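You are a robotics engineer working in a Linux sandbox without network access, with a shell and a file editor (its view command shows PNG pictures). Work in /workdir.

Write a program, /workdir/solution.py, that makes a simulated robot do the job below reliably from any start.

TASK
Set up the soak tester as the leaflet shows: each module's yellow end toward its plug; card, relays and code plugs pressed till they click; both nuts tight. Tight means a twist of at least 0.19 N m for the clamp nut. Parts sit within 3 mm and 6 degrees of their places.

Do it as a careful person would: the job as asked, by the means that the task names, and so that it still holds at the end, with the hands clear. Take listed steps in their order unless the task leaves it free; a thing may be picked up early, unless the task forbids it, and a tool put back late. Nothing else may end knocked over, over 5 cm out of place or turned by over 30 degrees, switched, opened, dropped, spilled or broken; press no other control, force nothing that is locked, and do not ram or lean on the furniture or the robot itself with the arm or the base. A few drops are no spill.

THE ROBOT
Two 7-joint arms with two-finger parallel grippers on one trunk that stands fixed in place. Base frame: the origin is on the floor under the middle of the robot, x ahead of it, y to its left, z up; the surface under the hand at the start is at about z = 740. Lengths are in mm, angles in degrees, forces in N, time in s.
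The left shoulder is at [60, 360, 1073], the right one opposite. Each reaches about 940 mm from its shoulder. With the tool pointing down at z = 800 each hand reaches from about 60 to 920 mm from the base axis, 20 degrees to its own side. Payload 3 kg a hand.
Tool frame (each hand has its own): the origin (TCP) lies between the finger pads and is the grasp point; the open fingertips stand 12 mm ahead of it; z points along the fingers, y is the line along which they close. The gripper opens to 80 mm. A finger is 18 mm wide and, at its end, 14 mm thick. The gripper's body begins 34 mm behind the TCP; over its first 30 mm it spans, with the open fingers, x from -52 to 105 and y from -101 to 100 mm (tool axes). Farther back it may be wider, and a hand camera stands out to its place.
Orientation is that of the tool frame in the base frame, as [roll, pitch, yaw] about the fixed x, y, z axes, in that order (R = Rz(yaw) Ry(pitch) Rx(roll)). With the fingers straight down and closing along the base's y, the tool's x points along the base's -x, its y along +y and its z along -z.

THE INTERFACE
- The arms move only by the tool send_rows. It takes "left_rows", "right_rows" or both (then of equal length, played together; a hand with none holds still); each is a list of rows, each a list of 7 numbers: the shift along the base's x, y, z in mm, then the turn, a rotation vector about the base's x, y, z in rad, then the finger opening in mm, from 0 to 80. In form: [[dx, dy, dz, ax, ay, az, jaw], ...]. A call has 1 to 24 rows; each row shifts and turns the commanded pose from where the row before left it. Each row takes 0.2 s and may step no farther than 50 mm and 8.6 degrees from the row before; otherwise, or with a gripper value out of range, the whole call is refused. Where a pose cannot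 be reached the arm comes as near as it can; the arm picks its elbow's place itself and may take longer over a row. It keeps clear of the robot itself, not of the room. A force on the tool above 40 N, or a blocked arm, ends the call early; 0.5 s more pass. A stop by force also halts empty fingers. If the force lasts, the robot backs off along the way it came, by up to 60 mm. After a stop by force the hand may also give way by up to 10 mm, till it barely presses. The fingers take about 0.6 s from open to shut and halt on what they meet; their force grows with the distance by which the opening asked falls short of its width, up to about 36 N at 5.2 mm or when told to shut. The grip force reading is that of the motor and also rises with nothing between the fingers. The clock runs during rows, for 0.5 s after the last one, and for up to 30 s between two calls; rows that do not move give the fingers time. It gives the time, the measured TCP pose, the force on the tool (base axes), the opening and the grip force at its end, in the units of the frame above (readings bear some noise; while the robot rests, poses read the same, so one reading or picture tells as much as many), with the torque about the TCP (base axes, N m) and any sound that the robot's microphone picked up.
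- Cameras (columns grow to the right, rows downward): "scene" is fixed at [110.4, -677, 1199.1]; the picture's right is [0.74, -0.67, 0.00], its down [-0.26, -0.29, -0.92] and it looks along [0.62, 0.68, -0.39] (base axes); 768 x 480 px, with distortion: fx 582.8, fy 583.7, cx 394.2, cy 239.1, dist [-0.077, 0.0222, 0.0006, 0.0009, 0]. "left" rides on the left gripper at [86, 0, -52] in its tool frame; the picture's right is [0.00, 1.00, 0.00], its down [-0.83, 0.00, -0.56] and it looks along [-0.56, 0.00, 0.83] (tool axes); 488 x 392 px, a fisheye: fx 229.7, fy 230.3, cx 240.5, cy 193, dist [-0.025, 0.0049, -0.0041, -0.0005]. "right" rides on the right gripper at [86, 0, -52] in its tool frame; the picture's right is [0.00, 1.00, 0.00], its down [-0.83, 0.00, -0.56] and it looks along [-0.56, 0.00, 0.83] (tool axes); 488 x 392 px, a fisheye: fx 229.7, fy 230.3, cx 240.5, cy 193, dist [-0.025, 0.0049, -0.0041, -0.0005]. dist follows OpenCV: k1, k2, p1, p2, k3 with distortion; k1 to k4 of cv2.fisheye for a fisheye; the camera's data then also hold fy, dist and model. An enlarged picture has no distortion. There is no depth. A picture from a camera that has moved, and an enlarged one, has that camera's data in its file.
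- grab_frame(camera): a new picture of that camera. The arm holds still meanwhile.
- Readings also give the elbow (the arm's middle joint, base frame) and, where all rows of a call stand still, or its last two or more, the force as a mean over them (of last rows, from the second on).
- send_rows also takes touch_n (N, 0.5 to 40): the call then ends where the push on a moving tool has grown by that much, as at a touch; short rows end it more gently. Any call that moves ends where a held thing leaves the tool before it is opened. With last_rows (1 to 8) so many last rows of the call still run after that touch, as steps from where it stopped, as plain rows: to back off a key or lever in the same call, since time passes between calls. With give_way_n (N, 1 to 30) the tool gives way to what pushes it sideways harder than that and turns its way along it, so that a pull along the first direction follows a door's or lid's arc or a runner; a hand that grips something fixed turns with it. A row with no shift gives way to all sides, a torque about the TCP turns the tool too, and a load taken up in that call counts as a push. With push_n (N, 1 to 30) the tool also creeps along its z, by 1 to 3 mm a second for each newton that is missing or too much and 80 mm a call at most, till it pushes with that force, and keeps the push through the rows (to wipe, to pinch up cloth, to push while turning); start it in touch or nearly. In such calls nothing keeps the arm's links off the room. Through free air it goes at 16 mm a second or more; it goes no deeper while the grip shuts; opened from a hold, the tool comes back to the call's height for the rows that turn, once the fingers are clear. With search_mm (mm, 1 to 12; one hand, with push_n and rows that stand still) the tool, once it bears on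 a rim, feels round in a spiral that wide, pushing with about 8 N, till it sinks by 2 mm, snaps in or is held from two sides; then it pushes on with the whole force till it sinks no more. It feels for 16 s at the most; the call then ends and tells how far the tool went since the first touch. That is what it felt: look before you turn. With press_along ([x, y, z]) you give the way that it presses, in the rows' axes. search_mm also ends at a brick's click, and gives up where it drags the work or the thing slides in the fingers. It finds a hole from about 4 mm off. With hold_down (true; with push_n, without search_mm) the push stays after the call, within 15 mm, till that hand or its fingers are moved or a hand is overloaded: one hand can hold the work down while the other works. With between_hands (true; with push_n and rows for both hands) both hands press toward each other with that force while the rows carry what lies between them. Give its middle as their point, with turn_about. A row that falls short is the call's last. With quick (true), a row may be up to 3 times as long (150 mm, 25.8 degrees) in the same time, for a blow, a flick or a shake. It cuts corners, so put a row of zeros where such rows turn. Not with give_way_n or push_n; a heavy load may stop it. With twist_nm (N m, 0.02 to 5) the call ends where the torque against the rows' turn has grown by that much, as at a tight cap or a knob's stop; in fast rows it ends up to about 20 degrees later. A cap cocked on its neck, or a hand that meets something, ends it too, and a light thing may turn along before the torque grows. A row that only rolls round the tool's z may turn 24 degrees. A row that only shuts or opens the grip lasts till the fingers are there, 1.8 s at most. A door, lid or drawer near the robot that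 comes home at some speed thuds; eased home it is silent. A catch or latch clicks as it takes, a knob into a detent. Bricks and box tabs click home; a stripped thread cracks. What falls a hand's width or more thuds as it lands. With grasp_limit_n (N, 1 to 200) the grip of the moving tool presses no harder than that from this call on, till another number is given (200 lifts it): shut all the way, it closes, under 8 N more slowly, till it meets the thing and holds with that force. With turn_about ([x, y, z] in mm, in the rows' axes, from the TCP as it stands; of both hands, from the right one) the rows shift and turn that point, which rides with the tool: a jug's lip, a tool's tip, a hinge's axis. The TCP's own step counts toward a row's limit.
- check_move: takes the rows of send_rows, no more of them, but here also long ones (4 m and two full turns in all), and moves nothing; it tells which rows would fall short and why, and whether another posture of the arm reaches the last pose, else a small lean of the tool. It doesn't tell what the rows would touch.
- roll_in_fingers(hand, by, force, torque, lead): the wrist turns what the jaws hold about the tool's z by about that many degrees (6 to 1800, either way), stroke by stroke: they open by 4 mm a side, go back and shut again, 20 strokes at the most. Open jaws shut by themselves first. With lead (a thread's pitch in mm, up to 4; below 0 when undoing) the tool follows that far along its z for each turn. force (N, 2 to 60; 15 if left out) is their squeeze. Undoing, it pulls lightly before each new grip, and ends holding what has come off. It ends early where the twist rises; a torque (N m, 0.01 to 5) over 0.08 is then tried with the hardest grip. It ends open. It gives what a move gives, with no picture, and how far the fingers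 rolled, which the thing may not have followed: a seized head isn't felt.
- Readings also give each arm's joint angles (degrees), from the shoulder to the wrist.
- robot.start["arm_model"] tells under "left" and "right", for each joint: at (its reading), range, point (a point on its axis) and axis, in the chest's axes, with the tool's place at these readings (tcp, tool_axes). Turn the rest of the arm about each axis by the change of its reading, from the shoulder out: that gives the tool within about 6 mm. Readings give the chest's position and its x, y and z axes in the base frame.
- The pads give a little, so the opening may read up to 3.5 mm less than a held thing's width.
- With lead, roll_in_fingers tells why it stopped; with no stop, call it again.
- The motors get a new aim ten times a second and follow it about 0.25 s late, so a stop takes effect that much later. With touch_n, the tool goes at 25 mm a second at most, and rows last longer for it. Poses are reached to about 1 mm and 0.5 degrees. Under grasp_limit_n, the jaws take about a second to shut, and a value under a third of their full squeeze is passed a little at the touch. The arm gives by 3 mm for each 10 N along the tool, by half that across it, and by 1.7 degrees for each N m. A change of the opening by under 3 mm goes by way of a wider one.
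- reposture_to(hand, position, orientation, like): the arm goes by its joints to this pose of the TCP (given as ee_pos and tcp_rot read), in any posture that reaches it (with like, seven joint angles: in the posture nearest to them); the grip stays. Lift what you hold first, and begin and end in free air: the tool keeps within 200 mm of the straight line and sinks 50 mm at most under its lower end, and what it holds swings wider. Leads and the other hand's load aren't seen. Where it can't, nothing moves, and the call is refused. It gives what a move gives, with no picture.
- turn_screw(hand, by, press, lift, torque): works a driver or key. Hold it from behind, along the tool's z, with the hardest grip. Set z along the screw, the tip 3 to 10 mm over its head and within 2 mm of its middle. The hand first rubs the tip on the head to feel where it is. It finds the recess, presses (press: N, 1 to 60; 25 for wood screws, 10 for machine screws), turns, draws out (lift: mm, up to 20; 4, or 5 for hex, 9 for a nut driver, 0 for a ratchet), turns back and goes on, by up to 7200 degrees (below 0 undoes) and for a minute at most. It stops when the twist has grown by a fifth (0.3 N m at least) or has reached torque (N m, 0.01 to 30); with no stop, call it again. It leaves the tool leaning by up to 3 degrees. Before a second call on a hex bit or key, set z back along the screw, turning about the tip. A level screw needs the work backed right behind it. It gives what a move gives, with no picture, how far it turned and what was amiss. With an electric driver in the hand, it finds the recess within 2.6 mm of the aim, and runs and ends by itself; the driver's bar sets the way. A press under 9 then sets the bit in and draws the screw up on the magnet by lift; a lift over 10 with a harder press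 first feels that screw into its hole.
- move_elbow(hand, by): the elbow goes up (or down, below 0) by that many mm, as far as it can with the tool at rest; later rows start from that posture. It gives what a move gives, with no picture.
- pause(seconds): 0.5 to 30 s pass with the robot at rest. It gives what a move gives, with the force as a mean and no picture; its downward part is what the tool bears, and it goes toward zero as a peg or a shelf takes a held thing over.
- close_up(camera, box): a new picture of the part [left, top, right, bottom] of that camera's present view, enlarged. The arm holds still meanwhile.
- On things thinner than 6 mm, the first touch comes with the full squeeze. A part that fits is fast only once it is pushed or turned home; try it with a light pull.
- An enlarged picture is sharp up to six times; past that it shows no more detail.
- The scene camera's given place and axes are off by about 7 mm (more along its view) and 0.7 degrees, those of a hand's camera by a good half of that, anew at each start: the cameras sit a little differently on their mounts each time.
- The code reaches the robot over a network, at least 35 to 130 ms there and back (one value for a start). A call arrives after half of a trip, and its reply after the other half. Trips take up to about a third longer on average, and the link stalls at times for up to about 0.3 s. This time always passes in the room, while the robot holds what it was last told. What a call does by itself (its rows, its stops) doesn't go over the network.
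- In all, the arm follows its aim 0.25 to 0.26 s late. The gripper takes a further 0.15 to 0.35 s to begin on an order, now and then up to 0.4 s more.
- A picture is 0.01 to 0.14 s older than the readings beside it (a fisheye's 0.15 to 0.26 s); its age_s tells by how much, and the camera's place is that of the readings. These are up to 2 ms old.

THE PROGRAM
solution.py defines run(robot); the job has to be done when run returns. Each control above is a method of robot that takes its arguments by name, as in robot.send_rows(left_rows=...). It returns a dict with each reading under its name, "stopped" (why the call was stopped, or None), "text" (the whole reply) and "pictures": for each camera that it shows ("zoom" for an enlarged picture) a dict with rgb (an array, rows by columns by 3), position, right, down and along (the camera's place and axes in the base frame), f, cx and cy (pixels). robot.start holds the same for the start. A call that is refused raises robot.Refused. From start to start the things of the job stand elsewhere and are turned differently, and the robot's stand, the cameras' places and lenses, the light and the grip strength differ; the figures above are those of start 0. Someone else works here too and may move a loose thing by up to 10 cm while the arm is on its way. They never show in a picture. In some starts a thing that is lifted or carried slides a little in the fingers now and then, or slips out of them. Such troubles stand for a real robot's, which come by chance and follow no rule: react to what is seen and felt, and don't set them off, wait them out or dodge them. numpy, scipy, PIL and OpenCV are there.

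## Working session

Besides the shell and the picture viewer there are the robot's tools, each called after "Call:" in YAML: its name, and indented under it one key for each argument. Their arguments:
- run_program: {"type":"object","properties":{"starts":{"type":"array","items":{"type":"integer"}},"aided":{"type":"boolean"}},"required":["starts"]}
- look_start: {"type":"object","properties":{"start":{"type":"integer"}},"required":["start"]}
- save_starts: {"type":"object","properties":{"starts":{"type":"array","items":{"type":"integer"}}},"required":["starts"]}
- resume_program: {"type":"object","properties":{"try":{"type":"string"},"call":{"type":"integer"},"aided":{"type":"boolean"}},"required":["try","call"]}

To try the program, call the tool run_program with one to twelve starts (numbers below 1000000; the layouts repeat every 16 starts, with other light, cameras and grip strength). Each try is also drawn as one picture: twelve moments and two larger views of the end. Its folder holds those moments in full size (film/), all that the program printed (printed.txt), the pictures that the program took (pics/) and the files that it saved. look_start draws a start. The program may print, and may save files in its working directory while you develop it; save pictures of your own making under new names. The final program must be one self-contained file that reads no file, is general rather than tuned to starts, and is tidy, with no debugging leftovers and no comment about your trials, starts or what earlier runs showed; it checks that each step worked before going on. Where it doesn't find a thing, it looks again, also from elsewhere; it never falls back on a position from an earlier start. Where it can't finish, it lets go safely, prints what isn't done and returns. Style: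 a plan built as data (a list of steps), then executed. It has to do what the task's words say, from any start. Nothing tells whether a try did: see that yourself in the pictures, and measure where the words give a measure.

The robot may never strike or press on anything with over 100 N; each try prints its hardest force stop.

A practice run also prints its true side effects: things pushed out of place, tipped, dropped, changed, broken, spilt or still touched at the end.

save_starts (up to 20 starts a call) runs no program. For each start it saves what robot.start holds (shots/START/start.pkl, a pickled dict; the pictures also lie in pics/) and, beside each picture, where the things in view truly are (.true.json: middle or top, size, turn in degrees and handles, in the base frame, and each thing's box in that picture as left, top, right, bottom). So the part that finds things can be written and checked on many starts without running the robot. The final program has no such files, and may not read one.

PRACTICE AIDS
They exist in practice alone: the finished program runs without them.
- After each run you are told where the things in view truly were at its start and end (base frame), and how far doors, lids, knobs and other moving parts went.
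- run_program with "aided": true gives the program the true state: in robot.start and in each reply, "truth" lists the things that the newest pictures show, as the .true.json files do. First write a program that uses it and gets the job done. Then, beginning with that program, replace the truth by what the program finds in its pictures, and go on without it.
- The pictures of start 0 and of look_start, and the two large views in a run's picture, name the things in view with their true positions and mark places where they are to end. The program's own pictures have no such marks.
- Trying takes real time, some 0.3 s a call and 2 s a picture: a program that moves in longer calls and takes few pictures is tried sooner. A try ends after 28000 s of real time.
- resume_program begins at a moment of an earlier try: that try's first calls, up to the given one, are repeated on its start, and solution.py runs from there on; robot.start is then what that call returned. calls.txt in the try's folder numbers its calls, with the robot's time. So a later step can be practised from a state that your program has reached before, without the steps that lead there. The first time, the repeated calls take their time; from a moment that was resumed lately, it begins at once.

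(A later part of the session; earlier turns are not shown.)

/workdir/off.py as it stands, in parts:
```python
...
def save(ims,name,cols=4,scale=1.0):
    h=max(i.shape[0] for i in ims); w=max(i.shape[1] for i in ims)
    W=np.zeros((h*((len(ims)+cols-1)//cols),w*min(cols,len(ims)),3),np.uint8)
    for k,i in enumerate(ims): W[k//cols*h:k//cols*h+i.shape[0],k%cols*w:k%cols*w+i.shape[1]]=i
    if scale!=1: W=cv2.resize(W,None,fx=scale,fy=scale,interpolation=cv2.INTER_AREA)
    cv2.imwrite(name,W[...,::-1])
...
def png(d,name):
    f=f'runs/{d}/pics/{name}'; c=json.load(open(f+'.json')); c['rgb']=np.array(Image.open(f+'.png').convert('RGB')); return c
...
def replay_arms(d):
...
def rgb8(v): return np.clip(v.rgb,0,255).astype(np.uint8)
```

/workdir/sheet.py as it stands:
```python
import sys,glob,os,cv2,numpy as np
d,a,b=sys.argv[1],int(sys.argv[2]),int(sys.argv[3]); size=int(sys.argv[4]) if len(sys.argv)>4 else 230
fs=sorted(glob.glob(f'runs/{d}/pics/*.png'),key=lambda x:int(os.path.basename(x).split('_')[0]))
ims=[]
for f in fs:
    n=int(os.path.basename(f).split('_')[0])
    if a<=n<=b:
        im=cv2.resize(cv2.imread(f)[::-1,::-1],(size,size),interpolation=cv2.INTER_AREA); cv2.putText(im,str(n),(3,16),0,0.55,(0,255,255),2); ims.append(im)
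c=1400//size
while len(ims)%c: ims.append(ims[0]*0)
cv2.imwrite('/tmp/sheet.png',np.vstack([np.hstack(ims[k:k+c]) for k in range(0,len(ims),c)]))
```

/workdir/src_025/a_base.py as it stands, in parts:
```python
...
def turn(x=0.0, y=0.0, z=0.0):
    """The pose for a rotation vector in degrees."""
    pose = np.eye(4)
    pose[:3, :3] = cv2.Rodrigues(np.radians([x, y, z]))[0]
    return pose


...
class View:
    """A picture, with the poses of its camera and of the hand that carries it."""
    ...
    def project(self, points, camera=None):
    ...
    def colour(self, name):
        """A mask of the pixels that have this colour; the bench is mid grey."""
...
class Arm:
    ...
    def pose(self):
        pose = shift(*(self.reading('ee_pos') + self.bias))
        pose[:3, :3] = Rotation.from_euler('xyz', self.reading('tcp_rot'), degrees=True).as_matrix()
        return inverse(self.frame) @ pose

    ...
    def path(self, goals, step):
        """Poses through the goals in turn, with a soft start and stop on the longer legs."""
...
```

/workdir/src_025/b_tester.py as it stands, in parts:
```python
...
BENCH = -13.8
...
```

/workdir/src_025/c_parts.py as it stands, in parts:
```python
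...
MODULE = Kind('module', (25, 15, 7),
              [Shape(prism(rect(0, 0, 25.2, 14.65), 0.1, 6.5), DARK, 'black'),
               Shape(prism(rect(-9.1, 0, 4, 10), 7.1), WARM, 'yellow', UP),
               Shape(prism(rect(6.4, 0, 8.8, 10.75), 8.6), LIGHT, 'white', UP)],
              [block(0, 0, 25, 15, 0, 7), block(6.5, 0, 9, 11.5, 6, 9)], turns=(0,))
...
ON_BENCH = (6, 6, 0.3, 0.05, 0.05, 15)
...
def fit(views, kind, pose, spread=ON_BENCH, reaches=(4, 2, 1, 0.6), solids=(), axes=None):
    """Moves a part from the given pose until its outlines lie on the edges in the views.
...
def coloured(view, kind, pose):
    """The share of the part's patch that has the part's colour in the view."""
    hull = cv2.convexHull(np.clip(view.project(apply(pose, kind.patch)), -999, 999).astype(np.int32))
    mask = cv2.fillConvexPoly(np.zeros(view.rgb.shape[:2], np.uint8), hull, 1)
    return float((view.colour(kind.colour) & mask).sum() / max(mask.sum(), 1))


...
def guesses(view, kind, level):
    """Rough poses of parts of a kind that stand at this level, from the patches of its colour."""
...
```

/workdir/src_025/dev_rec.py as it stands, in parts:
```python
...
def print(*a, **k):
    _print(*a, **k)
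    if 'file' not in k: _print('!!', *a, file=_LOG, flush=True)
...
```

View /tmp/sheet.png

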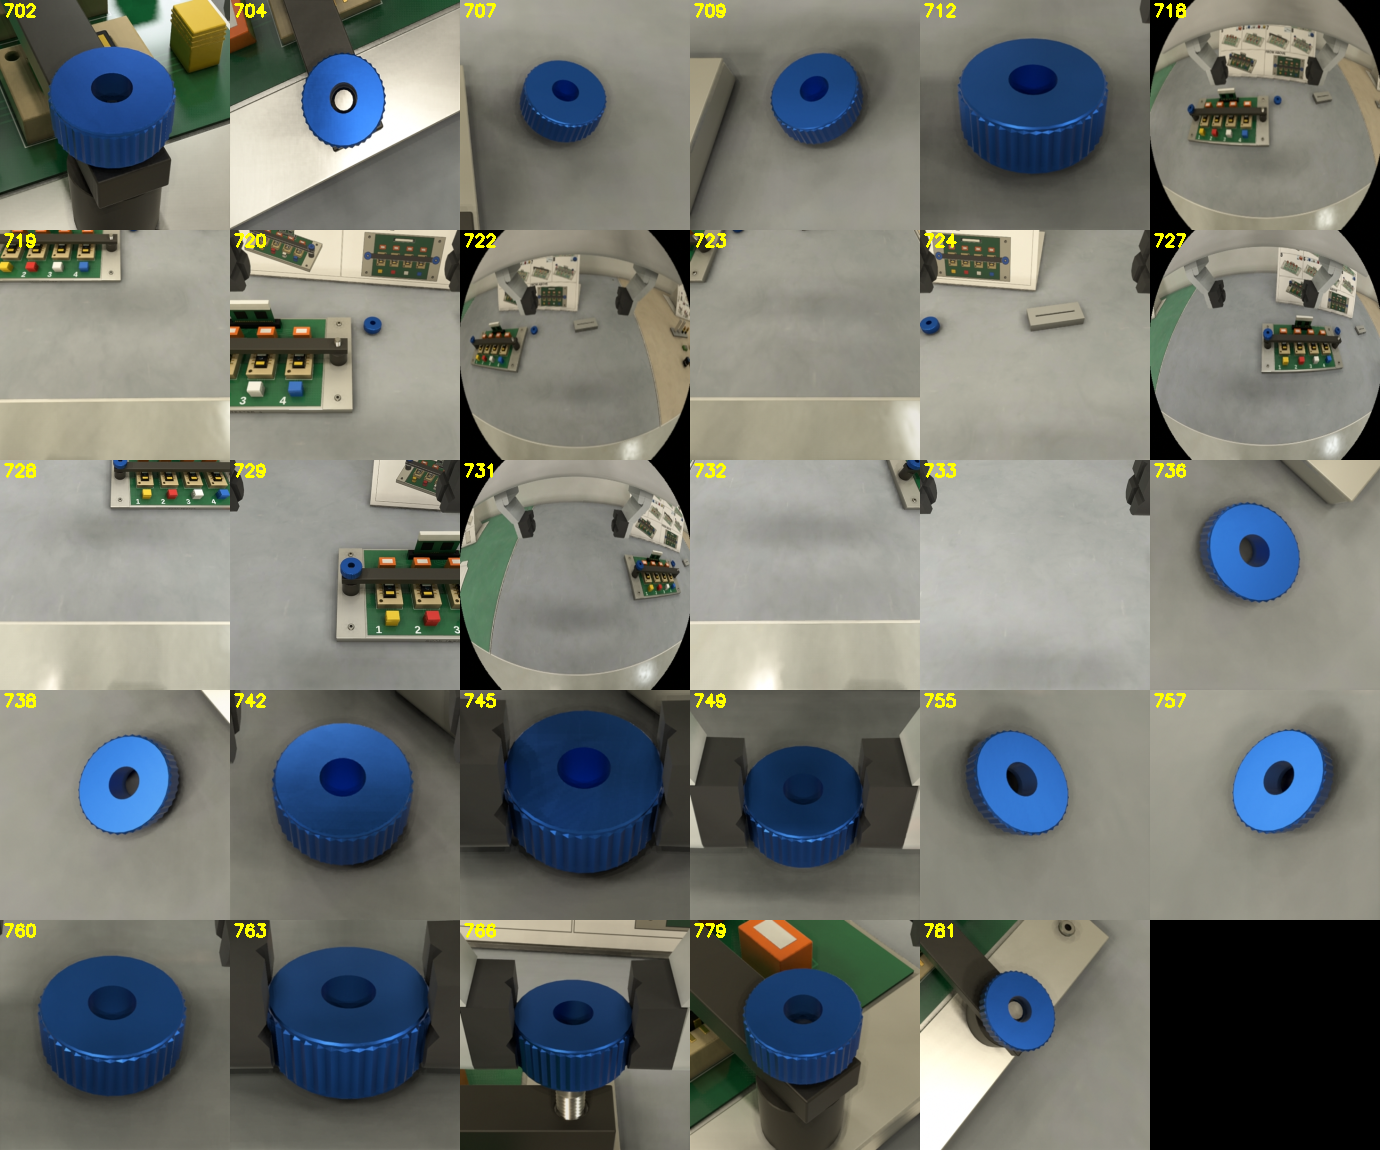

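```bash
cd /workdir; for s in 70 76 82; do echo $s; ls runs/025_start$s/pics/*.png | xargs -n1 basename | sort -n | grep -E 'left|right' | sed 's/.png//' | tr '\n' ' '; echo; done; python - <<'E'
import glob,os
for s in (70,76,82):
    fs=sorted(glob.glob(f'runs/025_start{s}/pics/*.png'),key=lambda x:int(os.path.basename(x).split('_')[0]))
    print(s,len(fs))
E
```

```text
70
000_left 000_right 005_left 006_left 041_right 042_right 075_right 080_right 086_left 090_left 364_right 368_right 373_left 377_left 408_right 412_right 416_right 421_left 425_left 429_left 583_right 587_right 592_left 596_left 
76
000_left 000_right 005_left 006_left 041_right 042_right 075_right 080_right 086_left 091_left 346_right 350_right 355_left 359_left 386_left 390_left 394_left 400_right 404_right 408_right 701_right 705_right 710_left 714_left 
82
000_left 000_right 005_left 006_left 041_right 042_right 075_right 080_right 086_left 090_left 170_left 174_left 179_right 183_right 527_right 531_right 536_left 541_left 
70 258
76 257
82 234
```

```bash
cd /workdir; python sheet.py 025_start70 325 470 155; cp /tmp/sheet.png /tmp/s70.png; python sheet.py 025_start82 508 565 200; cp /tmp/sheet.png /tmp/s82.png
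```

```text
(no output)
```

View /tmp/s70.png

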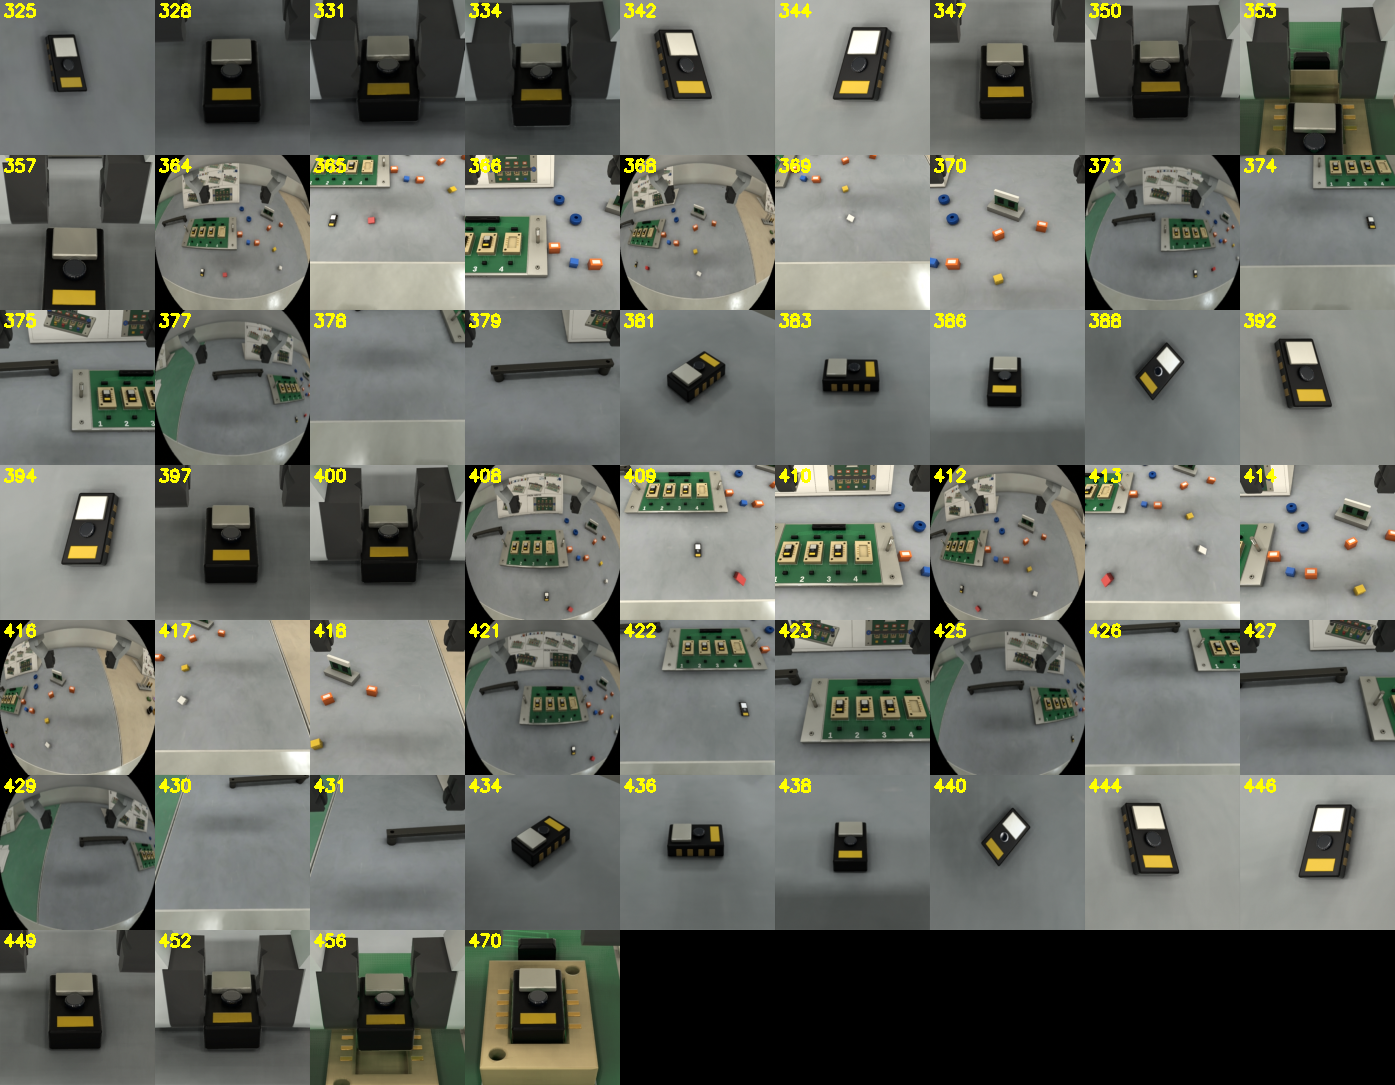

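View /tmp/s82.png

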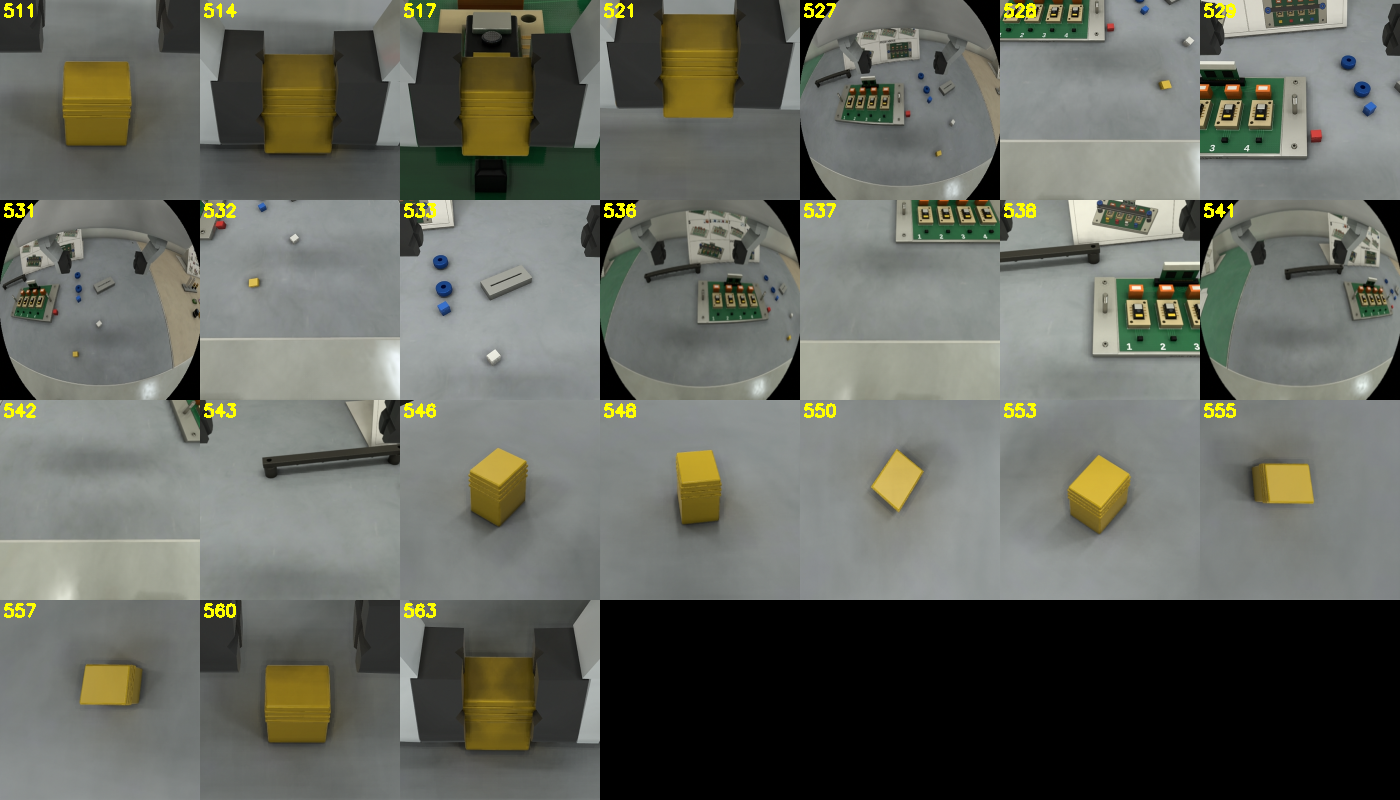

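```bash
cd /workdir; python sheet.py 025_start76 75 95 230; cp /tmp/sheet.png /tmp/s76a.png; python sheet.py 025_start76 344 440 175; cp /tmp/sheet.png /tmp/s76.png
```

```text
(no output)
```

View /tmp/s76.png

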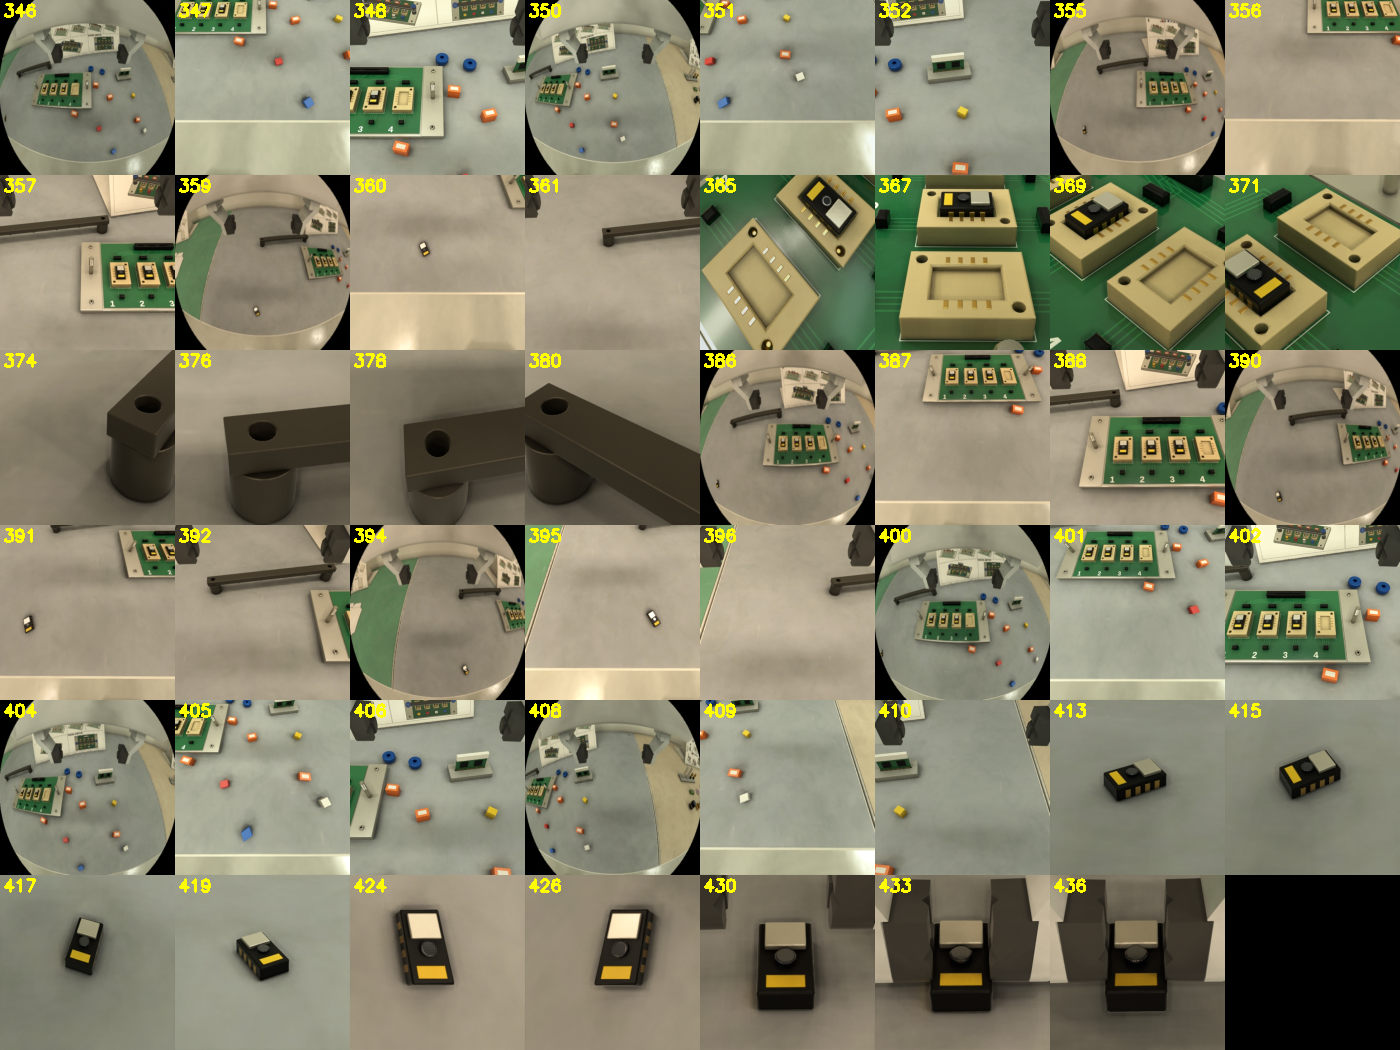

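```bash
cd /workdir; cat src/c_parts.py
```

```text
# ---------------------------------------------------------------- the parts and how they look

WARM, COOL, ROSY, GREEN = (1, 0, -1), (-1, 0, 1), (1, -1, 0), (-1, 1.5, -0.5)
LIGHT, DARK = (0.4, 0.2, 0.4), (-0.34, -0.33, -0.33)
UP, UNDER = (0, 0, 1), (0, 0, -1)


@dataclass
class Shape:
    """A convex piece that is stronger in a tone than its surroundings; a flat one faces one way.

    One that stands out only because it is lit from above is of no use aslant or in the hand's shadow.
    """
    corners: np.ndarray
    tone: tuple
    colour: str = None
    facing: tuple = None
    lit: bool = False


@dataclass(eq=False)
class Kind:
    """A kind of part. It is first noticed as a patch of its colour, which its first shapes make up."""
    name: str
    size: tuple
    shapes: list
    solids: list = None
    turns: tuple = (0, 180)
    patch_shapes: int = 1

    def __post_init__(self):
        self.patch = np.vstack([shape.corners for shape in self.shapes[:self.patch_shapes]])
        self.colour = next(shape.colour for shape in self.shapes if shape.colour)
        self.box = block(0, 0, *self.size[:2], 0, self.size[2])
        self.solids = self.solids or [self.box]

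    def middle(self, pose):
        return apply(pose, self.box.pose[:3, 3])

    def corners(self, pose):
        return apply(pose, self.box.corners())


def chip(side, y):
    return Shape(np.c_[np.full(4, 1.8 * side), rect(y, 22, 16.1, 14.5)], DARK, 'black', (side, 0, 0))


def hollow(outline, z=0.0):
    return Shape(prism(outline, z), DARK, facing=UP if z else UNDER)


def plug(colour, tone):
    top = [Shape(prism(rect(0, 0, 11.4, 14.6), 16.8), LIGHT, facing=UP, lit=True)] if tone == LIGHT else []
    body = [Shape(prism(rect(0, 0, 11.1, 14.5), 0.1, 16.95), tone, colour),
            Shape(prism(rect(0, 0, 11.8, 15.2), 10.8, 15.6), tone), hollow(rect(0, 0, 6.6, 8.6))]
    return Kind(f'{colour} plug', (12, 15, 17), top + body)


SOCKET = Kind('socket', (46, 32, 11),
              [Shape(prism(rect(0, 0, 45.85, 31.85), 0.1, 10.9), WARM, 'tan')]
              + [hollow(circle(x, y, 4.8, 12), 10.9) for x, y in PINS])
MODULE = Kind('module', (25, 15, 7),
              [Shape(prism(rect(0, 0, 25.2, 14.65), 0.1, 6.5), DARK, 'black'),
               Shape(prism(rect(-9.1, 0, 4, 10), 7.1), WARM, 'yellow', UP),
               Shape(prism(rect(6.4, 0, 8.8, 10.75), 8.6), LIGHT, 'white', UP)],
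              [block(0, 0, 25, 15, 0, 7), block(6.5, 0, 9, 11.5, 6, 9)], turns=(0,))
CARD = Kind('card', (7, 60, 46),
            [Shape(prism(rect(0, 0, 1.6, 60.2), 7, 35), None, 'green'),
             Shape(prism(rect(0, 0, 1.0, 60.1), 0, 34.6), GREEN),
             Shape(prism(rect(0, 0, 1.7, 55), 1, 7), None, 'gold'),
             Shape(prism(rect(0, 0, 6.65, 59.1), 45.6), LIGHT, facing=UP, lit=True),
             Shape(prism(rect(0, 0, 6.7, 59.25), 34.25, 45.7), LIGHT, 'white')]
            + [chip(side, y) for side in (-1, 1) for y in (14, -14)],
            [block(0, 0, 7, 60, 34, 46), block(0, 0, 4, 59.4, 0, 34)])
RELAY = Kind('relay', (14, 22, 20),
             [Shape(prism(rect(0, 0, 13.75, 21.75), 0.1, 19.7), WARM, 'orange'),
              Shape(prism(rect(0, 0, 7.1, 14.1), 20), COOL, 'white', UP), hollow(rect(0, 0, 6.6, 14.6))])
PLUGS = [plug('yellow', WARM), plug('red', ROSY), plug('white', LIGHT), plug('blue', COOL)]
BAR = Kind('clamp bar', (18, 268, 34),
           [Shape(prism(circle(0, y, 24), 0, 24), DARK, 'steel') for y in (STUD_Y, -STUD_Y)]
           + [Shape(prism(rect(0, 0, 18, 268), 24, 34), DARK, 'steel')]
           + [hollow(circle(0, y, 9.9, 16), 34) for y in (STUD_Y, -STUD_Y)],
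           [block(0, 0, 18, 268, 24, 34)] + [post(0, y, 9, 17, 24) for y in CHANNELS]
           + [post(0, y, 24, 0, 24) for y in (STUD_Y, -STUD_Y)], patch_shapes=3)
NUT = Kind('nut', (26, 26, 15),
           [Shape(prism(circle(0, 0, 26.2), 4.7, 14.8), COOL, 'blue'),
            Shape(prism(circle(0, 0, 16), 0, 5), COOL, 'blue'),
            hollow(circle(0, 0, 8.7, 12), 15), hollow(circle(0, 0, 8.7, 12))],
           [post(0, 0, 26.4, 4.7, 15), post(0, 0, 16, 0, 5)], turns=tuple(range(0, 360, 15)))
KINDS = [BAR, SOCKET, MODULE, CARD, RELAY, NUT, *PLUGS]
HOLDER = block(0, 0, 36, 84, -6, 8)


# ---------------------------------------------------------------- finding and measuring parts

ON_BENCH = (6, 6, 0.3, 0.05, 0.05, 15)


def within(pixels, corners):
    """Which pixels lie inside the convex hull of the corners."""
    ring = cv2.convexHull(corners.astype(np.float32))[:, 0]
    normals = (np.roll(ring, -1, axis=0) - ring)[:, ::-1] * [1, -1]
    return np.all(pixels @ normals.T < (ring * normals).sum(1), axis=1)


def outline_of(view, kind, shape, pose, solids):
    """Points along the visible outline of a shape, in the part's frame, and its normals in the picture."""
    corners = apply(pose, shape.corners)
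    sight = view.eye - corners.mean(0)
    averted = not shape.tone or shape.facing and pose[:3, :3] @ shape.facing @ sight < 0.2 * np.linalg.norm(sight)
    if averted or shape.lit and (tilt_of(pose) > 30 or gap(view.tool, pose) < kind.size[2] + 45):
        return np.zeros((0, 3)), np.zeros((0, 2))
    pixels = view.project(corners)
    ring = cv2.convexHull(pixels.astype(np.float32), returnPoints=False).ravel()
    spacing = max(2.5, 0.9 * view.pixels_per_mm(corners.mean(0)), np.ptp(pixels, axis=0).max() / 60)
    points, tangents = [], []
    for i, j in zip(ring, np.roll(ring, -1)):
        n = int(np.ceil(np.linalg.norm(pixels[j] - pixels[i]) / spacing + 1e-6))
        edge = shape.corners[j] - shape.corners[i]
        points.append(shape.corners[i] + np.outer((np.arange(n) + 1) / (n + 1), edge))
        tangents.append(np.tile(edge / (np.linalg.norm(edge) + 1e-9), (n, 1)))
    points, tangents = np.vstack(points), np.vstack(tangents)
    placed = apply(pose, points)
    seen = view.project(placed)
    normals = (view.project(apply(pose, points + 0.2 * tangents)) - seen)[:, ::-1] * [1, -1]
    normals /= np.linalg.norm(normals, axis=1)[:, None] + 1e-12
    clear = view.inside(seen, 6)
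    if shape.tone == DARK:
        clear &= placed[:, 2] > BENCH + 2.5
    behind = np.inf if shape.tone == DARK and not shape.facing else 0.99
    for box in view.hand():
        clear &= box.entry(view.eye, placed, 0.6) >= behind
    for box in [*solids, *(own.at(pose) for own in kind.solids)]:
        clear &= box.entry(view.eye, placed, -0.5) >= 0.995
    for other in kind.shapes:
        if other is not shape and other.tone == shape.tone and not (other.facing or shape.facing):
            clear &= ~within(seen, view.project(apply(pose, other.corners)))
    return points[clear], normals[clear]


def edges_near(view, kind, pose, solids, reach):
    """The part's outline points, their normals, the nearest edges in the picture and which are clear."""
    scale = view.pixels_per_mm(pose[:3, 3])
    span = max(reach * scale, 2.0)
    offsets = np.arange(-span - 4, span + 4.1, 0.5)
    found = []
    for shape in kind.shapes:
        points, normals = outline_of(view, kind, shape, pose, solids)
        if len(points):
            pixels = view.project(apply(pose, points))
            fall = -2 * gaussian_filter1d(view.profiles(shape.tone, pixels, normals, offsets), 2.4, axis=1, order=1)
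            fall = np.sqrt(np.maximum(fall, 0)) * np.exp(-0.25 * (offsets / span) ** 2)
            offset, height, true = peaks(fall[:, 7:-7], offsets[7:-7])
            found.append((points, normals, pixels + normals * offset[:, None], true & (height > 1.3)))
    return [np.concatenate(column) for column in zip(*found)]


@dataclass
class Fit:
    """A measured pose, with the number of outline points that lie on edges there, and their share
    in all the views and in the last one."""
    pose: np.ndarray
    count: int = 0
    share: float = 0.0
    last_share: float = 0.0


def fit(views, kind, pose, spread=ON_BENCH, reaches=(4, 2, 1, 0.6), solids=(), axes=None):
    """Moves a part from the given pose until its outlines lie on the edges in the views.

    The spread tells how far the part may have shifted along and turned about the axes, which are
    level ones through its middle unless given.
    """
    axes = shift(*kind.middle(pose)) if axes is None else axes
    spread, v = np.array(spread, float), np.zeros(6)
    solids = [box for box in solids if box.distance(axes[None, :3, 3])[0] < max(kind.size) / 2 + 60]

    def moved(change):
        return axes @ nudge(change) @ inverse(axes) @ pose

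    def misses(change):
        at = moved(change)
        return np.concatenate([((view.project(apply(at, points)) - pixels) * normals).sum(1)
                               for view, points, normals, pixels, _ in found]) / scales

    for reach in reaches:
        found = [(view, edges_near(view, kind, moved(v), solids, reach)) for view in views]
        found = [(view, *edges) for view, edges in found if edges and len(edges[0]) >= 8]
        if not found:
            return Fit(pose)
        scales = np.concatenate([np.full(len(f[1]), f[0].pixels_per_mm(axes[:3, 3])) for f in found])
        clear, noise = np.concatenate([f[4] for f in found]), np.hypot(0.08, 0.3 / scales)
        miss, step = misses(v), np.zeros(6)
        slope = np.stack([(misses(v + 0.01 * e) - miss) / 0.01 for e in np.eye(6)], 1)
        for tolerance in np.array([1.0, 0.6, 0.4, 0.25, 0.25]) * reach:
            weight = clear / (1 + ((miss + slope @ step) / np.maximum(tolerance, noise)) ** 2) ** 2
            weight *= 16 * len(found) / len(miss) / noise ** 2
            step = -np.linalg.solve(slope.T * weight @ slope + np.diag(spread ** -2),
                                    slope.T @ (weight * miss) + v / spread ** 2)
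        v = v + step
    on_edge = clear & (np.abs(miss + slope @ step) < 0.3 + 0.6 / scales)
    return Fit(moved(v), int(on_edge.sum()), float(on_edge.mean()), float(on_edge[-len(found[-1][1]):].mean()))


def coloured(view, kind, pose):
    """The share of the part's patch that has the part's colour in the view."""
    hull = cv2.convexHull(np.clip(view.project(apply(pose, kind.patch)), -999, 999).astype(np.int32))
    mask = cv2.fillConvexPoly(np.zeros(view.rgb.shape[:2], np.uint8), hull, 1)
    return float((view.colour(kind.colour) & mask).sum() / max(mask.sum(), 1))


def hull_of(points):
    """The convex hull of points in a plane, and its centre."""
    hull = cv2.convexHull(np.asarray(points[:, :2], np.float32))
    m = cv2.moments(hull)
    return hull, (np.array([m['m10'], m['m01']]) / m['m00'] if m['m00'] else hull.mean((0, 1)))


def on_bench(point):
    return -245 < point[0] < 210 and abs(point[1]) < 580


def guesses(view, kind, level):
    """Rough poses of parts of a kind that stand at this level, from the patches of its colour."""
    height, contours = level + kind.patch[:, 2].mean(), []
    for colour in [kind.colour] + ['black'] * (kind is BAR):
        mask = view.colour(colour) & ~view.covered(view.hand()[:-1] + BARE_METAL * (colour == 'steel'))
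        mask = cv2.morphologyEx(mask, cv2.MORPH_CLOSE, np.ones((3, 3), np.uint8))
        contours += cv2.findContours(mask, cv2.RETR_EXTERNAL, cv2.CHAIN_APPROX_NONE)[0]
    for contour in contours:
        patch, middle = hull_of(view.on_level(contour[:, 0], height))
        _, sides, angle = cv2.minAreaRect(patch)
        if not (0.6 * max(kind.size[:2]) < max(sides) < np.linalg.norm(kind.size) + 35 and on_bench(middle)):
            continue
        best, most = None, 0.45
        for yaw in range(0, 180, 15):
            pose = shift(*middle, level) @ turn(z=angle + yaw)
            hull, centre = hull_of(view.on_level(view.project(apply(pose, kind.patch)), height))
            common = cv2.intersectConvexConvex(patch, (hull + middle - centre).astype(np.float32))[0]
            cover = common / (cv2.contourArea(patch) + cv2.contourArea(hull) - common + 1e-6)
            if cover > most:
                best, most = shift(*(middle - centre)) @ pose, cover
        if best is not None:
            yield best


def distinct(fits, kind):
    """The fits that are of different parts, the clearest first."""
    best = []
    for f in sorted(fits, key=lambda f: -f.share ** 3 * f.count):
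        if all(gap(f.pose, other.pose) > 0.8 * max(kind.size[:2]) for other in best):
            best.append(f)
    return best


def recognise(views, kind, level, solids=(), last_seen=()):
    """The parts of a kind that the views show standing at this level, the clearest first."""
    found = []
    spread = (6, 6, 0.5, 3, 3, 15) if kind is CARD else ON_BENCH
    for view in views:
        for guess in [*guesses(view, kind, level), *last_seen]:
            whole = kind is BAR or view.inside(view.project(kind.corners(guess)), 3).all()
            if not whole or any(f.share > 0.8 and gap(guess, f.pose) < 8 for f in found):
                continue
            flips = (0,) if len(kind.turns) > 1 else (0, 180)
            rough = [fit([view], kind, guess @ turn(z=flip), spread, (5, 3, 1.5), solids) for flip in flips]
            fine = fit(views, kind, max(rough, key=lambda f: f.count).pose, spread, (3, 1.5, 1), solids)
            middle = kind.middle(fine.pose)[None]
            if (fine.share > 0.62 and coloured(view, kind, fine.pose) > 0.25
                    and all(box.distance(middle)[0] > 1 for box in solids)):
                found.append(fine)
    return distinct(found, kind)
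```

```bash
cd /workdir; cat src/c_strays.py; grep -n "def bench_gain" -A12 src/b_tester.py
```

```text
# ---------------------------------------------------------------- parts that lie anyhow

def paint_of(kind, count=200):
    """Points all over the part, by their colour, each with its outward normal."""
    random, pieces = np.random.default_rng(0), [shape for shape in kind.shapes if shape.colour]
    hulls = [ConvexHull(np.vstack([shape.corners, shape.corners - 2.5 * np.array(shape.facing or (0, 0, 0))]))
             for shape in pieces]
    total, paint = sum(hull.area for hull in hulls), {}
    for shape, hull in zip(pieces, hulls):
        triangles = hull.points[hull.simplices]
        areas = np.linalg.norm(np.cross(*(triangles[:, 1:] - triangles[:, :1]).transpose(1, 0, 2)), axis=1)
        chosen = np.searchsorted(np.cumsum(areas), np.arange(0.5, count * hull.area / total) * 2 * total / count)
        chosen = np.minimum(chosen, len(areas) - 1)
        points = np.einsum('nk,nkd->nd', random.dirichlet((1, 1, 1), len(chosen)), triangles[chosen])
        normals = hull.equations[chosen, :3]
        bare = normals @ shape.facing > 0.5 if shape.facing else np.ones(len(points), bool)
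        for other in hulls:
            if other is not hull:
                bare &= (points @ other.equations[:, :3].T + other.equations[:, 3]).max(1) > 0
        paint[shape.colour] = np.vstack([paint.get(shape.colour, np.zeros((0, 6))), np.c_[points, normals][bare]])
    return paint


PAINT = {kind: paint_of(kind) for kind in KINDS}
GLEAMS = ('white', 'steel')
BAR_ROLLS = (0, 105, 180, 255)


def over_plate(point):
    return PLATE.distance(point[None] * [1, 1, 0])[0] < 1


def depth_in_ground(points):
    """How far each point is within the bench or the tester's plate."""
    inside = (PLATE.half - np.abs(points - PLATE.pose[:3, 3]))[..., :2].min(-1)
    return np.maximum(np.maximum(np.minimum(inside, -points[..., 2]), BENCH - points[..., 2]), 0)


def evidence(view, kind, point, known, solids):
    """For each of the part's colours a picture that speaks for or against the part showing there.

    It is near 0 where a known thing has that colour or may hide the part.
    """
    grid = np.mgrid[:view.size[1]:8, :view.size[0]:8][::-1].transpose(1, 2, 0) + 3.5
    level = view.on_level(grid.reshape(-1, 2), point[2])
    hidden = np.min([box.entry(view.eye, level, 0.5) for box in solids + view.hand()], axis=0) < 1
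    against = cv2.resize(0.7 * (hidden.reshape(grid.shape[:2]) - 1.0), view.size)
    return {colour: np.where(view.colour(colour), (1 - 0.9 * view.covered(known[colour]))
                             * (1 - 0.6 * view.covered(BARE_METAL * (colour in GLEAMS))), against).astype(np.float32)
            for colour in PAINT[kind]}


def paint_search(views, kind, point, known, solids):
    """Poses near a point at which the part covers as much of its colours in the views as it can."""
    random, middle = np.random.default_rng(0), kind.box.pose[:3, 3]
    pictures = [evidence(view, kind, point, known, solids) for view in views]

    def scores(turns, places, maps):
        total, axes = np.zeros(len(places)), turns.as_matrix().transpose(0, 2, 1)
        for colour, paint in PAINT[kind].items():
            points, normals = (paint[:, :3] - middle) @ axes + places[:, None], paint[:, 3:] @ axes
            total -= 0.3 * len(views) * np.maximum(depth_in_ground(points) - 0.5, 0).sum(1)
            for view, picture in zip(views, maps):
                sight = (view.eye - point) / np.linalg.norm(view.eye - point)
                q = view.project(points.reshape(-1, 3)).astype(np.float32).reshape(len(places), -1, 2)
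                total += (cv2.remap(picture[colour], q, None, cv2.INTER_LINEAR) * np.maximum(normals @ sight, 0)).sum(1)
        return total

    strides = np.maximum(np.array(kind.size) / 20, 0.8)
    twists = np.minimum(0.3 / np.maximum(np.roll(strides, 1), np.roll(strides, 2)), 0.15)
    turns, places = Rotation.random(1200, random_state=0), point
    if kind is BAR:
        rolls = np.outer(random.choice(BAR_ROLLS, 1200), (1, 0, 0))
        turns = Rotation.from_euler('yxz', rolls + random.normal(size=(1200, 3)) * [10, 4, 180], degrees=True)
        places = point + random.normal(size=(1200, 3)) * [20, 20, 0]
    places = places + turns.apply(random.normal(size=(1200, 3)) * 4 * strides)
    for size, rounds, keep in ((4, 8, 500), (2.5, 12, 200), (1.5, 20, 80), (0.7, 30, 80)):
        maps = [{colour: cv2.GaussianBlur(image, (0, 0), 0.4 * size * max(view.pixels_per_mm(point), 3))
                 for colour, image in picture.items()} for view, picture in zip(views, pictures)]
        best = scores(turns, places, maps)
        for _ in range(rounds):
            jolt = random.normal(size=(2, len(best), 3)) * size * random.uniform(0, 1, (2, len(best), 1))
            tried = turns * Rotation.from_rotvec(twists * jolt[0]), places + turns.apply(strides * jolt[1])
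            score = scores(*tried, maps)
            better = (score > best)[:, None]
            turns = Rotation.from_quat(np.where(better, tried[0].as_quat(), turns.as_quat()))
            places, best = np.where(better, tried[1], places), np.maximum(score, best)
        order = np.argsort(-best)[:keep]
        turns, places, best = turns[order], places[order], best[order]
    poses = []
    for v, place, score in zip(turns.as_rotvec(), places, best):
        pose = shift(*place) @ turn(*np.degrees(v)) @ shift(*-middle)
        if score > 0.6 * best[0] > 0 and not any(alike(kind, pose, other) for other in poses):
            poses.append(pose)
    return poses[:12]


def alike(kind, a, b):
    return any(angle_between(a @ turn(z=yaw), b) < 15 for yaw in kind.turns) and gap(a, b) < 5


def mix_ups(kind, pose):
    """The other ways in which the part would fill about the same space."""
    poses = [pose]
    for v in Rotation.create_group('O').as_rotvec(degrees=True):
        other = pose @ kind.box.pose @ turn(*v) @ inverse(kind.box.pose)
        if (np.abs(np.abs(turn(*v)[:3, :3]) @ kind.size - kind.size).max() < 3.5
                and not any(alike(kind, other, p) for p in poses)):
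            poses.append(other)
    return poses


def grounded(kind, pose):
    return shift(z=BENCH - apply(pose, SKINS[kind])[:, 2].min()) @ pose


def resting(kind, pose):
    """Poses near the given one in which the part lies on one of its faces, on the plate or the bench."""
    point = kind.middle(pose)
    ground = shift(z=-BENCH if over_plate(point) and kind is not BAR else 0)
    lies = [turn(z=yaw) @ lie for lie in (turn(), turn(x=90), turn(y=90)) for yaw in range(0, 180, 15)]
    lies = [shift(*-kind.middle(lie)) @ lie for lie in lies]
    if kind is BAR:
        along = turn(z=np.degrees(np.arctan2(-pose[0, 1], pose[1, 1])))
        lies = [along @ shift(x) @ turn(y=roll) @ inverse(kind.box.pose)
                for x in (-14, -7, 0, 7, 14) for roll in BAR_ROLLS]
    return [ground @ grounded(kind, shift(*point) @ lie) for lie in lies]


def levelled(kind, pose):
    """The pose after the part has tipped about its middle onto the face that it would come to lie on."""
    rolls = {CARD: (90, 270), BAR: BAR_ROLLS}.get(kind, ())
    faces = [turn(y=roll)[2, :3] for roll in rolls] or [*np.eye(3), *-np.eye(3)]
    up = pose[:3, :3] @ max(faces, key=lambda axis: pose[2, :3] @ axis)
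    slant = np.degrees(np.cross(up, UP) / np.sinc(np.arccos(min(up[2], 1)) / np.pi))
    return shift(*kind.middle(pose)) @ turn(*slant) @ shift(*-kind.middle(pose)) @ pose


def locate(views, kind, point, known, solids):
    """The pose of a part that lies anyhow near a point, or None. Its edges tell which way up it is."""
    def best_of(poses, so_far=Fit(shift(*point))):
        fits = [fit(views, kind, pose, (3, 3, 3, 8, 8, 8), (4, 2, 1, 0.6, 0.4), solids) for pose in poses]
        fits = [found for found in fits if depth_in_ground(apply(found.pose, SKINS[kind])).max() < 3]
        log('  locate', kind.name, *[f'{f.count}/{f.share:.2f}/{tilt_of(f.pose):.0f}' for f in sorted(fits, key=lambda f: -f.count * f.share ** 2)[:2]], end='')  #DBG
        return max([so_far, *fits], key=lambda found: found.count * found.share ** 2)

    poses = paint_search(views, kind, point, known, solids)
    found = best_of(poses)
    found = best_of(mix_ups(kind, found.pose)[1:], found)
    if poses and found.share < 0.8:
        found = best_of(mix_ups(kind, best_of(resting(kind, poses[0])).pose), found)
    if found.share < 0.55:
        return None
    pose = min((found.pose @ turn(z=yaw) for yaw in (range(90) if kind is NUT else [0])), key=lambda p: abs(p[2, 1]))
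    flat = fit(views, kind, levelled(kind, pose), (3, 3, 3, 0.01, 0.01, 8), (2, 1, 0.6, 0.4), solids)
    lies_flat = kind is not CARD and angle_between(pose, levelled(kind, pose)) < 15 and flat.count > 0.88 * found.count
    return flat.pose if lies_flat else pose


def odd_patches(views, kind, known):
    """Points where the views show a patch of a part's main colours that no known thing accounts for.

    Each comes with a measure of how unlike the part it is; one on bare metal may be a mere gleam.
    """
    area = np.prod(sorted(kind.size)[1:]) * (0.3 if kind is CARD else 0.8)
    for view, colour in product(views, ('green', 'white') if kind is CARD else [kind.colour]):
        scale = view.pixels_per_mm(view.on_level(view.size / 2, 0)[0])
        explained = cv2.dilate(view.covered(known[colour] + view.hand()[:-1]), np.ones((int(2 * scale) * 2 + 1,) * 2))
        mask = cv2.morphologyEx(view.colour(colour) & ~explained, cv2.MORPH_OPEN, np.ones((int(scale) * 2 + 1,) * 2))
        count, labels, stats, middles = cv2.connectedComponentsWithStats(mask)
        on_metal = np.bincount(labels.ravel(), view.covered(BARE_METAL).ravel(), count) * (colour in GLEAMS)
        for pixels, gleaming, middle in zip(stats[1:, 4], on_metal[1:], middles[1:]):
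            point = view.on_level(middle, 9)[0]
            if not over_plate(point):
                point = view.on_level(middle, BENCH + 8)[0]
            unlike = abs(np.log(pixels / view.pixels_per_mm(point) ** 2 / area))
            if on_bench(point) and unlike < 2.3:
                yield point, unlike + 2 * gleaming / pixels + 2 * (point[0] < -215)
35:def bench_gain(view):
36-    """The gains of red, green and blue that make the bench mid grey."""
37-    rgb, seen = view.flat(shift(z=BENCH_Z), np.arange(570, 900, 5.0), np.arange(-450, 400, 5.0))
38-    return 110 / np.median(rgb[seen], axis=0)
39-
40-
41-def find_tester(view):
42-    """The tester's rough pose in the base frame from its green board, or None."""
43-    xs, ys = np.arange(450, 1050, 2.0), np.arange(-500, 500, 2.0)
44-    rgb, _ = view.flat(shift(z=BENCH_Z - BENCH), xs, ys)
45-    green = (rgb[..., 1] > 1.25 * rgb[..., 0]) & (rgb[..., 1] > 1.1 * rgb[..., 2])
46-    green = cv2.morphologyEx(green.astype(np.uint8), cv2.MORPH_CLOSE, np.ones((5, 5), np.uint8))
47-    for contour in cv2.findContours(green, cv2.RETR_EXTERNAL, cv2.CHAIN_APPROX_SIMPLE)[0]:
```

```bash
cd /workdir; cat > t.py <<'E'
from off import *
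d='025_start76'; A=replay_arms(d); print(A['left'].gain,A['right'].gain)
ims=[]
for n in ('092_zoom','360_zoom','391_zoom','395_zoom'):
    v=View(png(d,n),A['left'])
    G=list(guesses(v,MODULE,BENCH)); print(n,v.size,[g[:2,3].round() for g in G])
    for g in G:
        for flip in (0,180):
            r=fit([v],MODULE,g@turn(z=flip),ON_BENCH,(5,3,1.5)); f=fit([v],MODULE,r.pose,ON_BENCH,(3,1.5,1)); print('  ',flip,r.count,round(f.share,2),round(coloured(v,MODULE,f.pose),2),f.pose[:2,3])
    q=v.project([[-155,355,BENCH+4]])[0].astype(int); a=np.s_[max(q[1]-45,0):q[1]+45,max(q[0]-45,0):q[0]+45]
    ims+= [cv2.resize(rgb8(v)[a],(300,300),interpolation=cv2.INTER_NEAREST)]; ims+=[cv2.resize(np.dstack([v.colour('black')[a]*255]*3),(300,300),interpolation=cv2.INTER_NEAREST)]
save(ims,'/tmp/a.png',4)
E
python t.py
```

```text
[0.83 0.9  1.07] [0.88 0.88 1.01]
092_zoom [488 488] [array([-64., 269.]), array([-69., 314.])]
   0 42 0.81 0.26 [-62.83 267.91]
   180 19 0.37 0.25 [-63.9  270.29]
   0 41 0.79 0.27 [-65.92 314.66]
   180 22 0.44 0.25 [-70.46 312.82]
360_zoom [488 488] []
391_zoom [488 488] [array([-156.,  353.])]
   0 61 0.82 0.36 [-154.99  354.83]
   180 33 0.45 0.35 [-154.01  355.83]
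395_zoom [488 488] [array([ 95., 337.]), array([-154.,  357.])]
   0 0 0.0 0.76 [ 95.4  336.92]
   180 0 0.25 0.74 [ 96.25 340.5 ]
   0 65 0.9 0.24 [-154.85  355.24]
   180 34 0.47 0.23 [-152.67  355.68]
```

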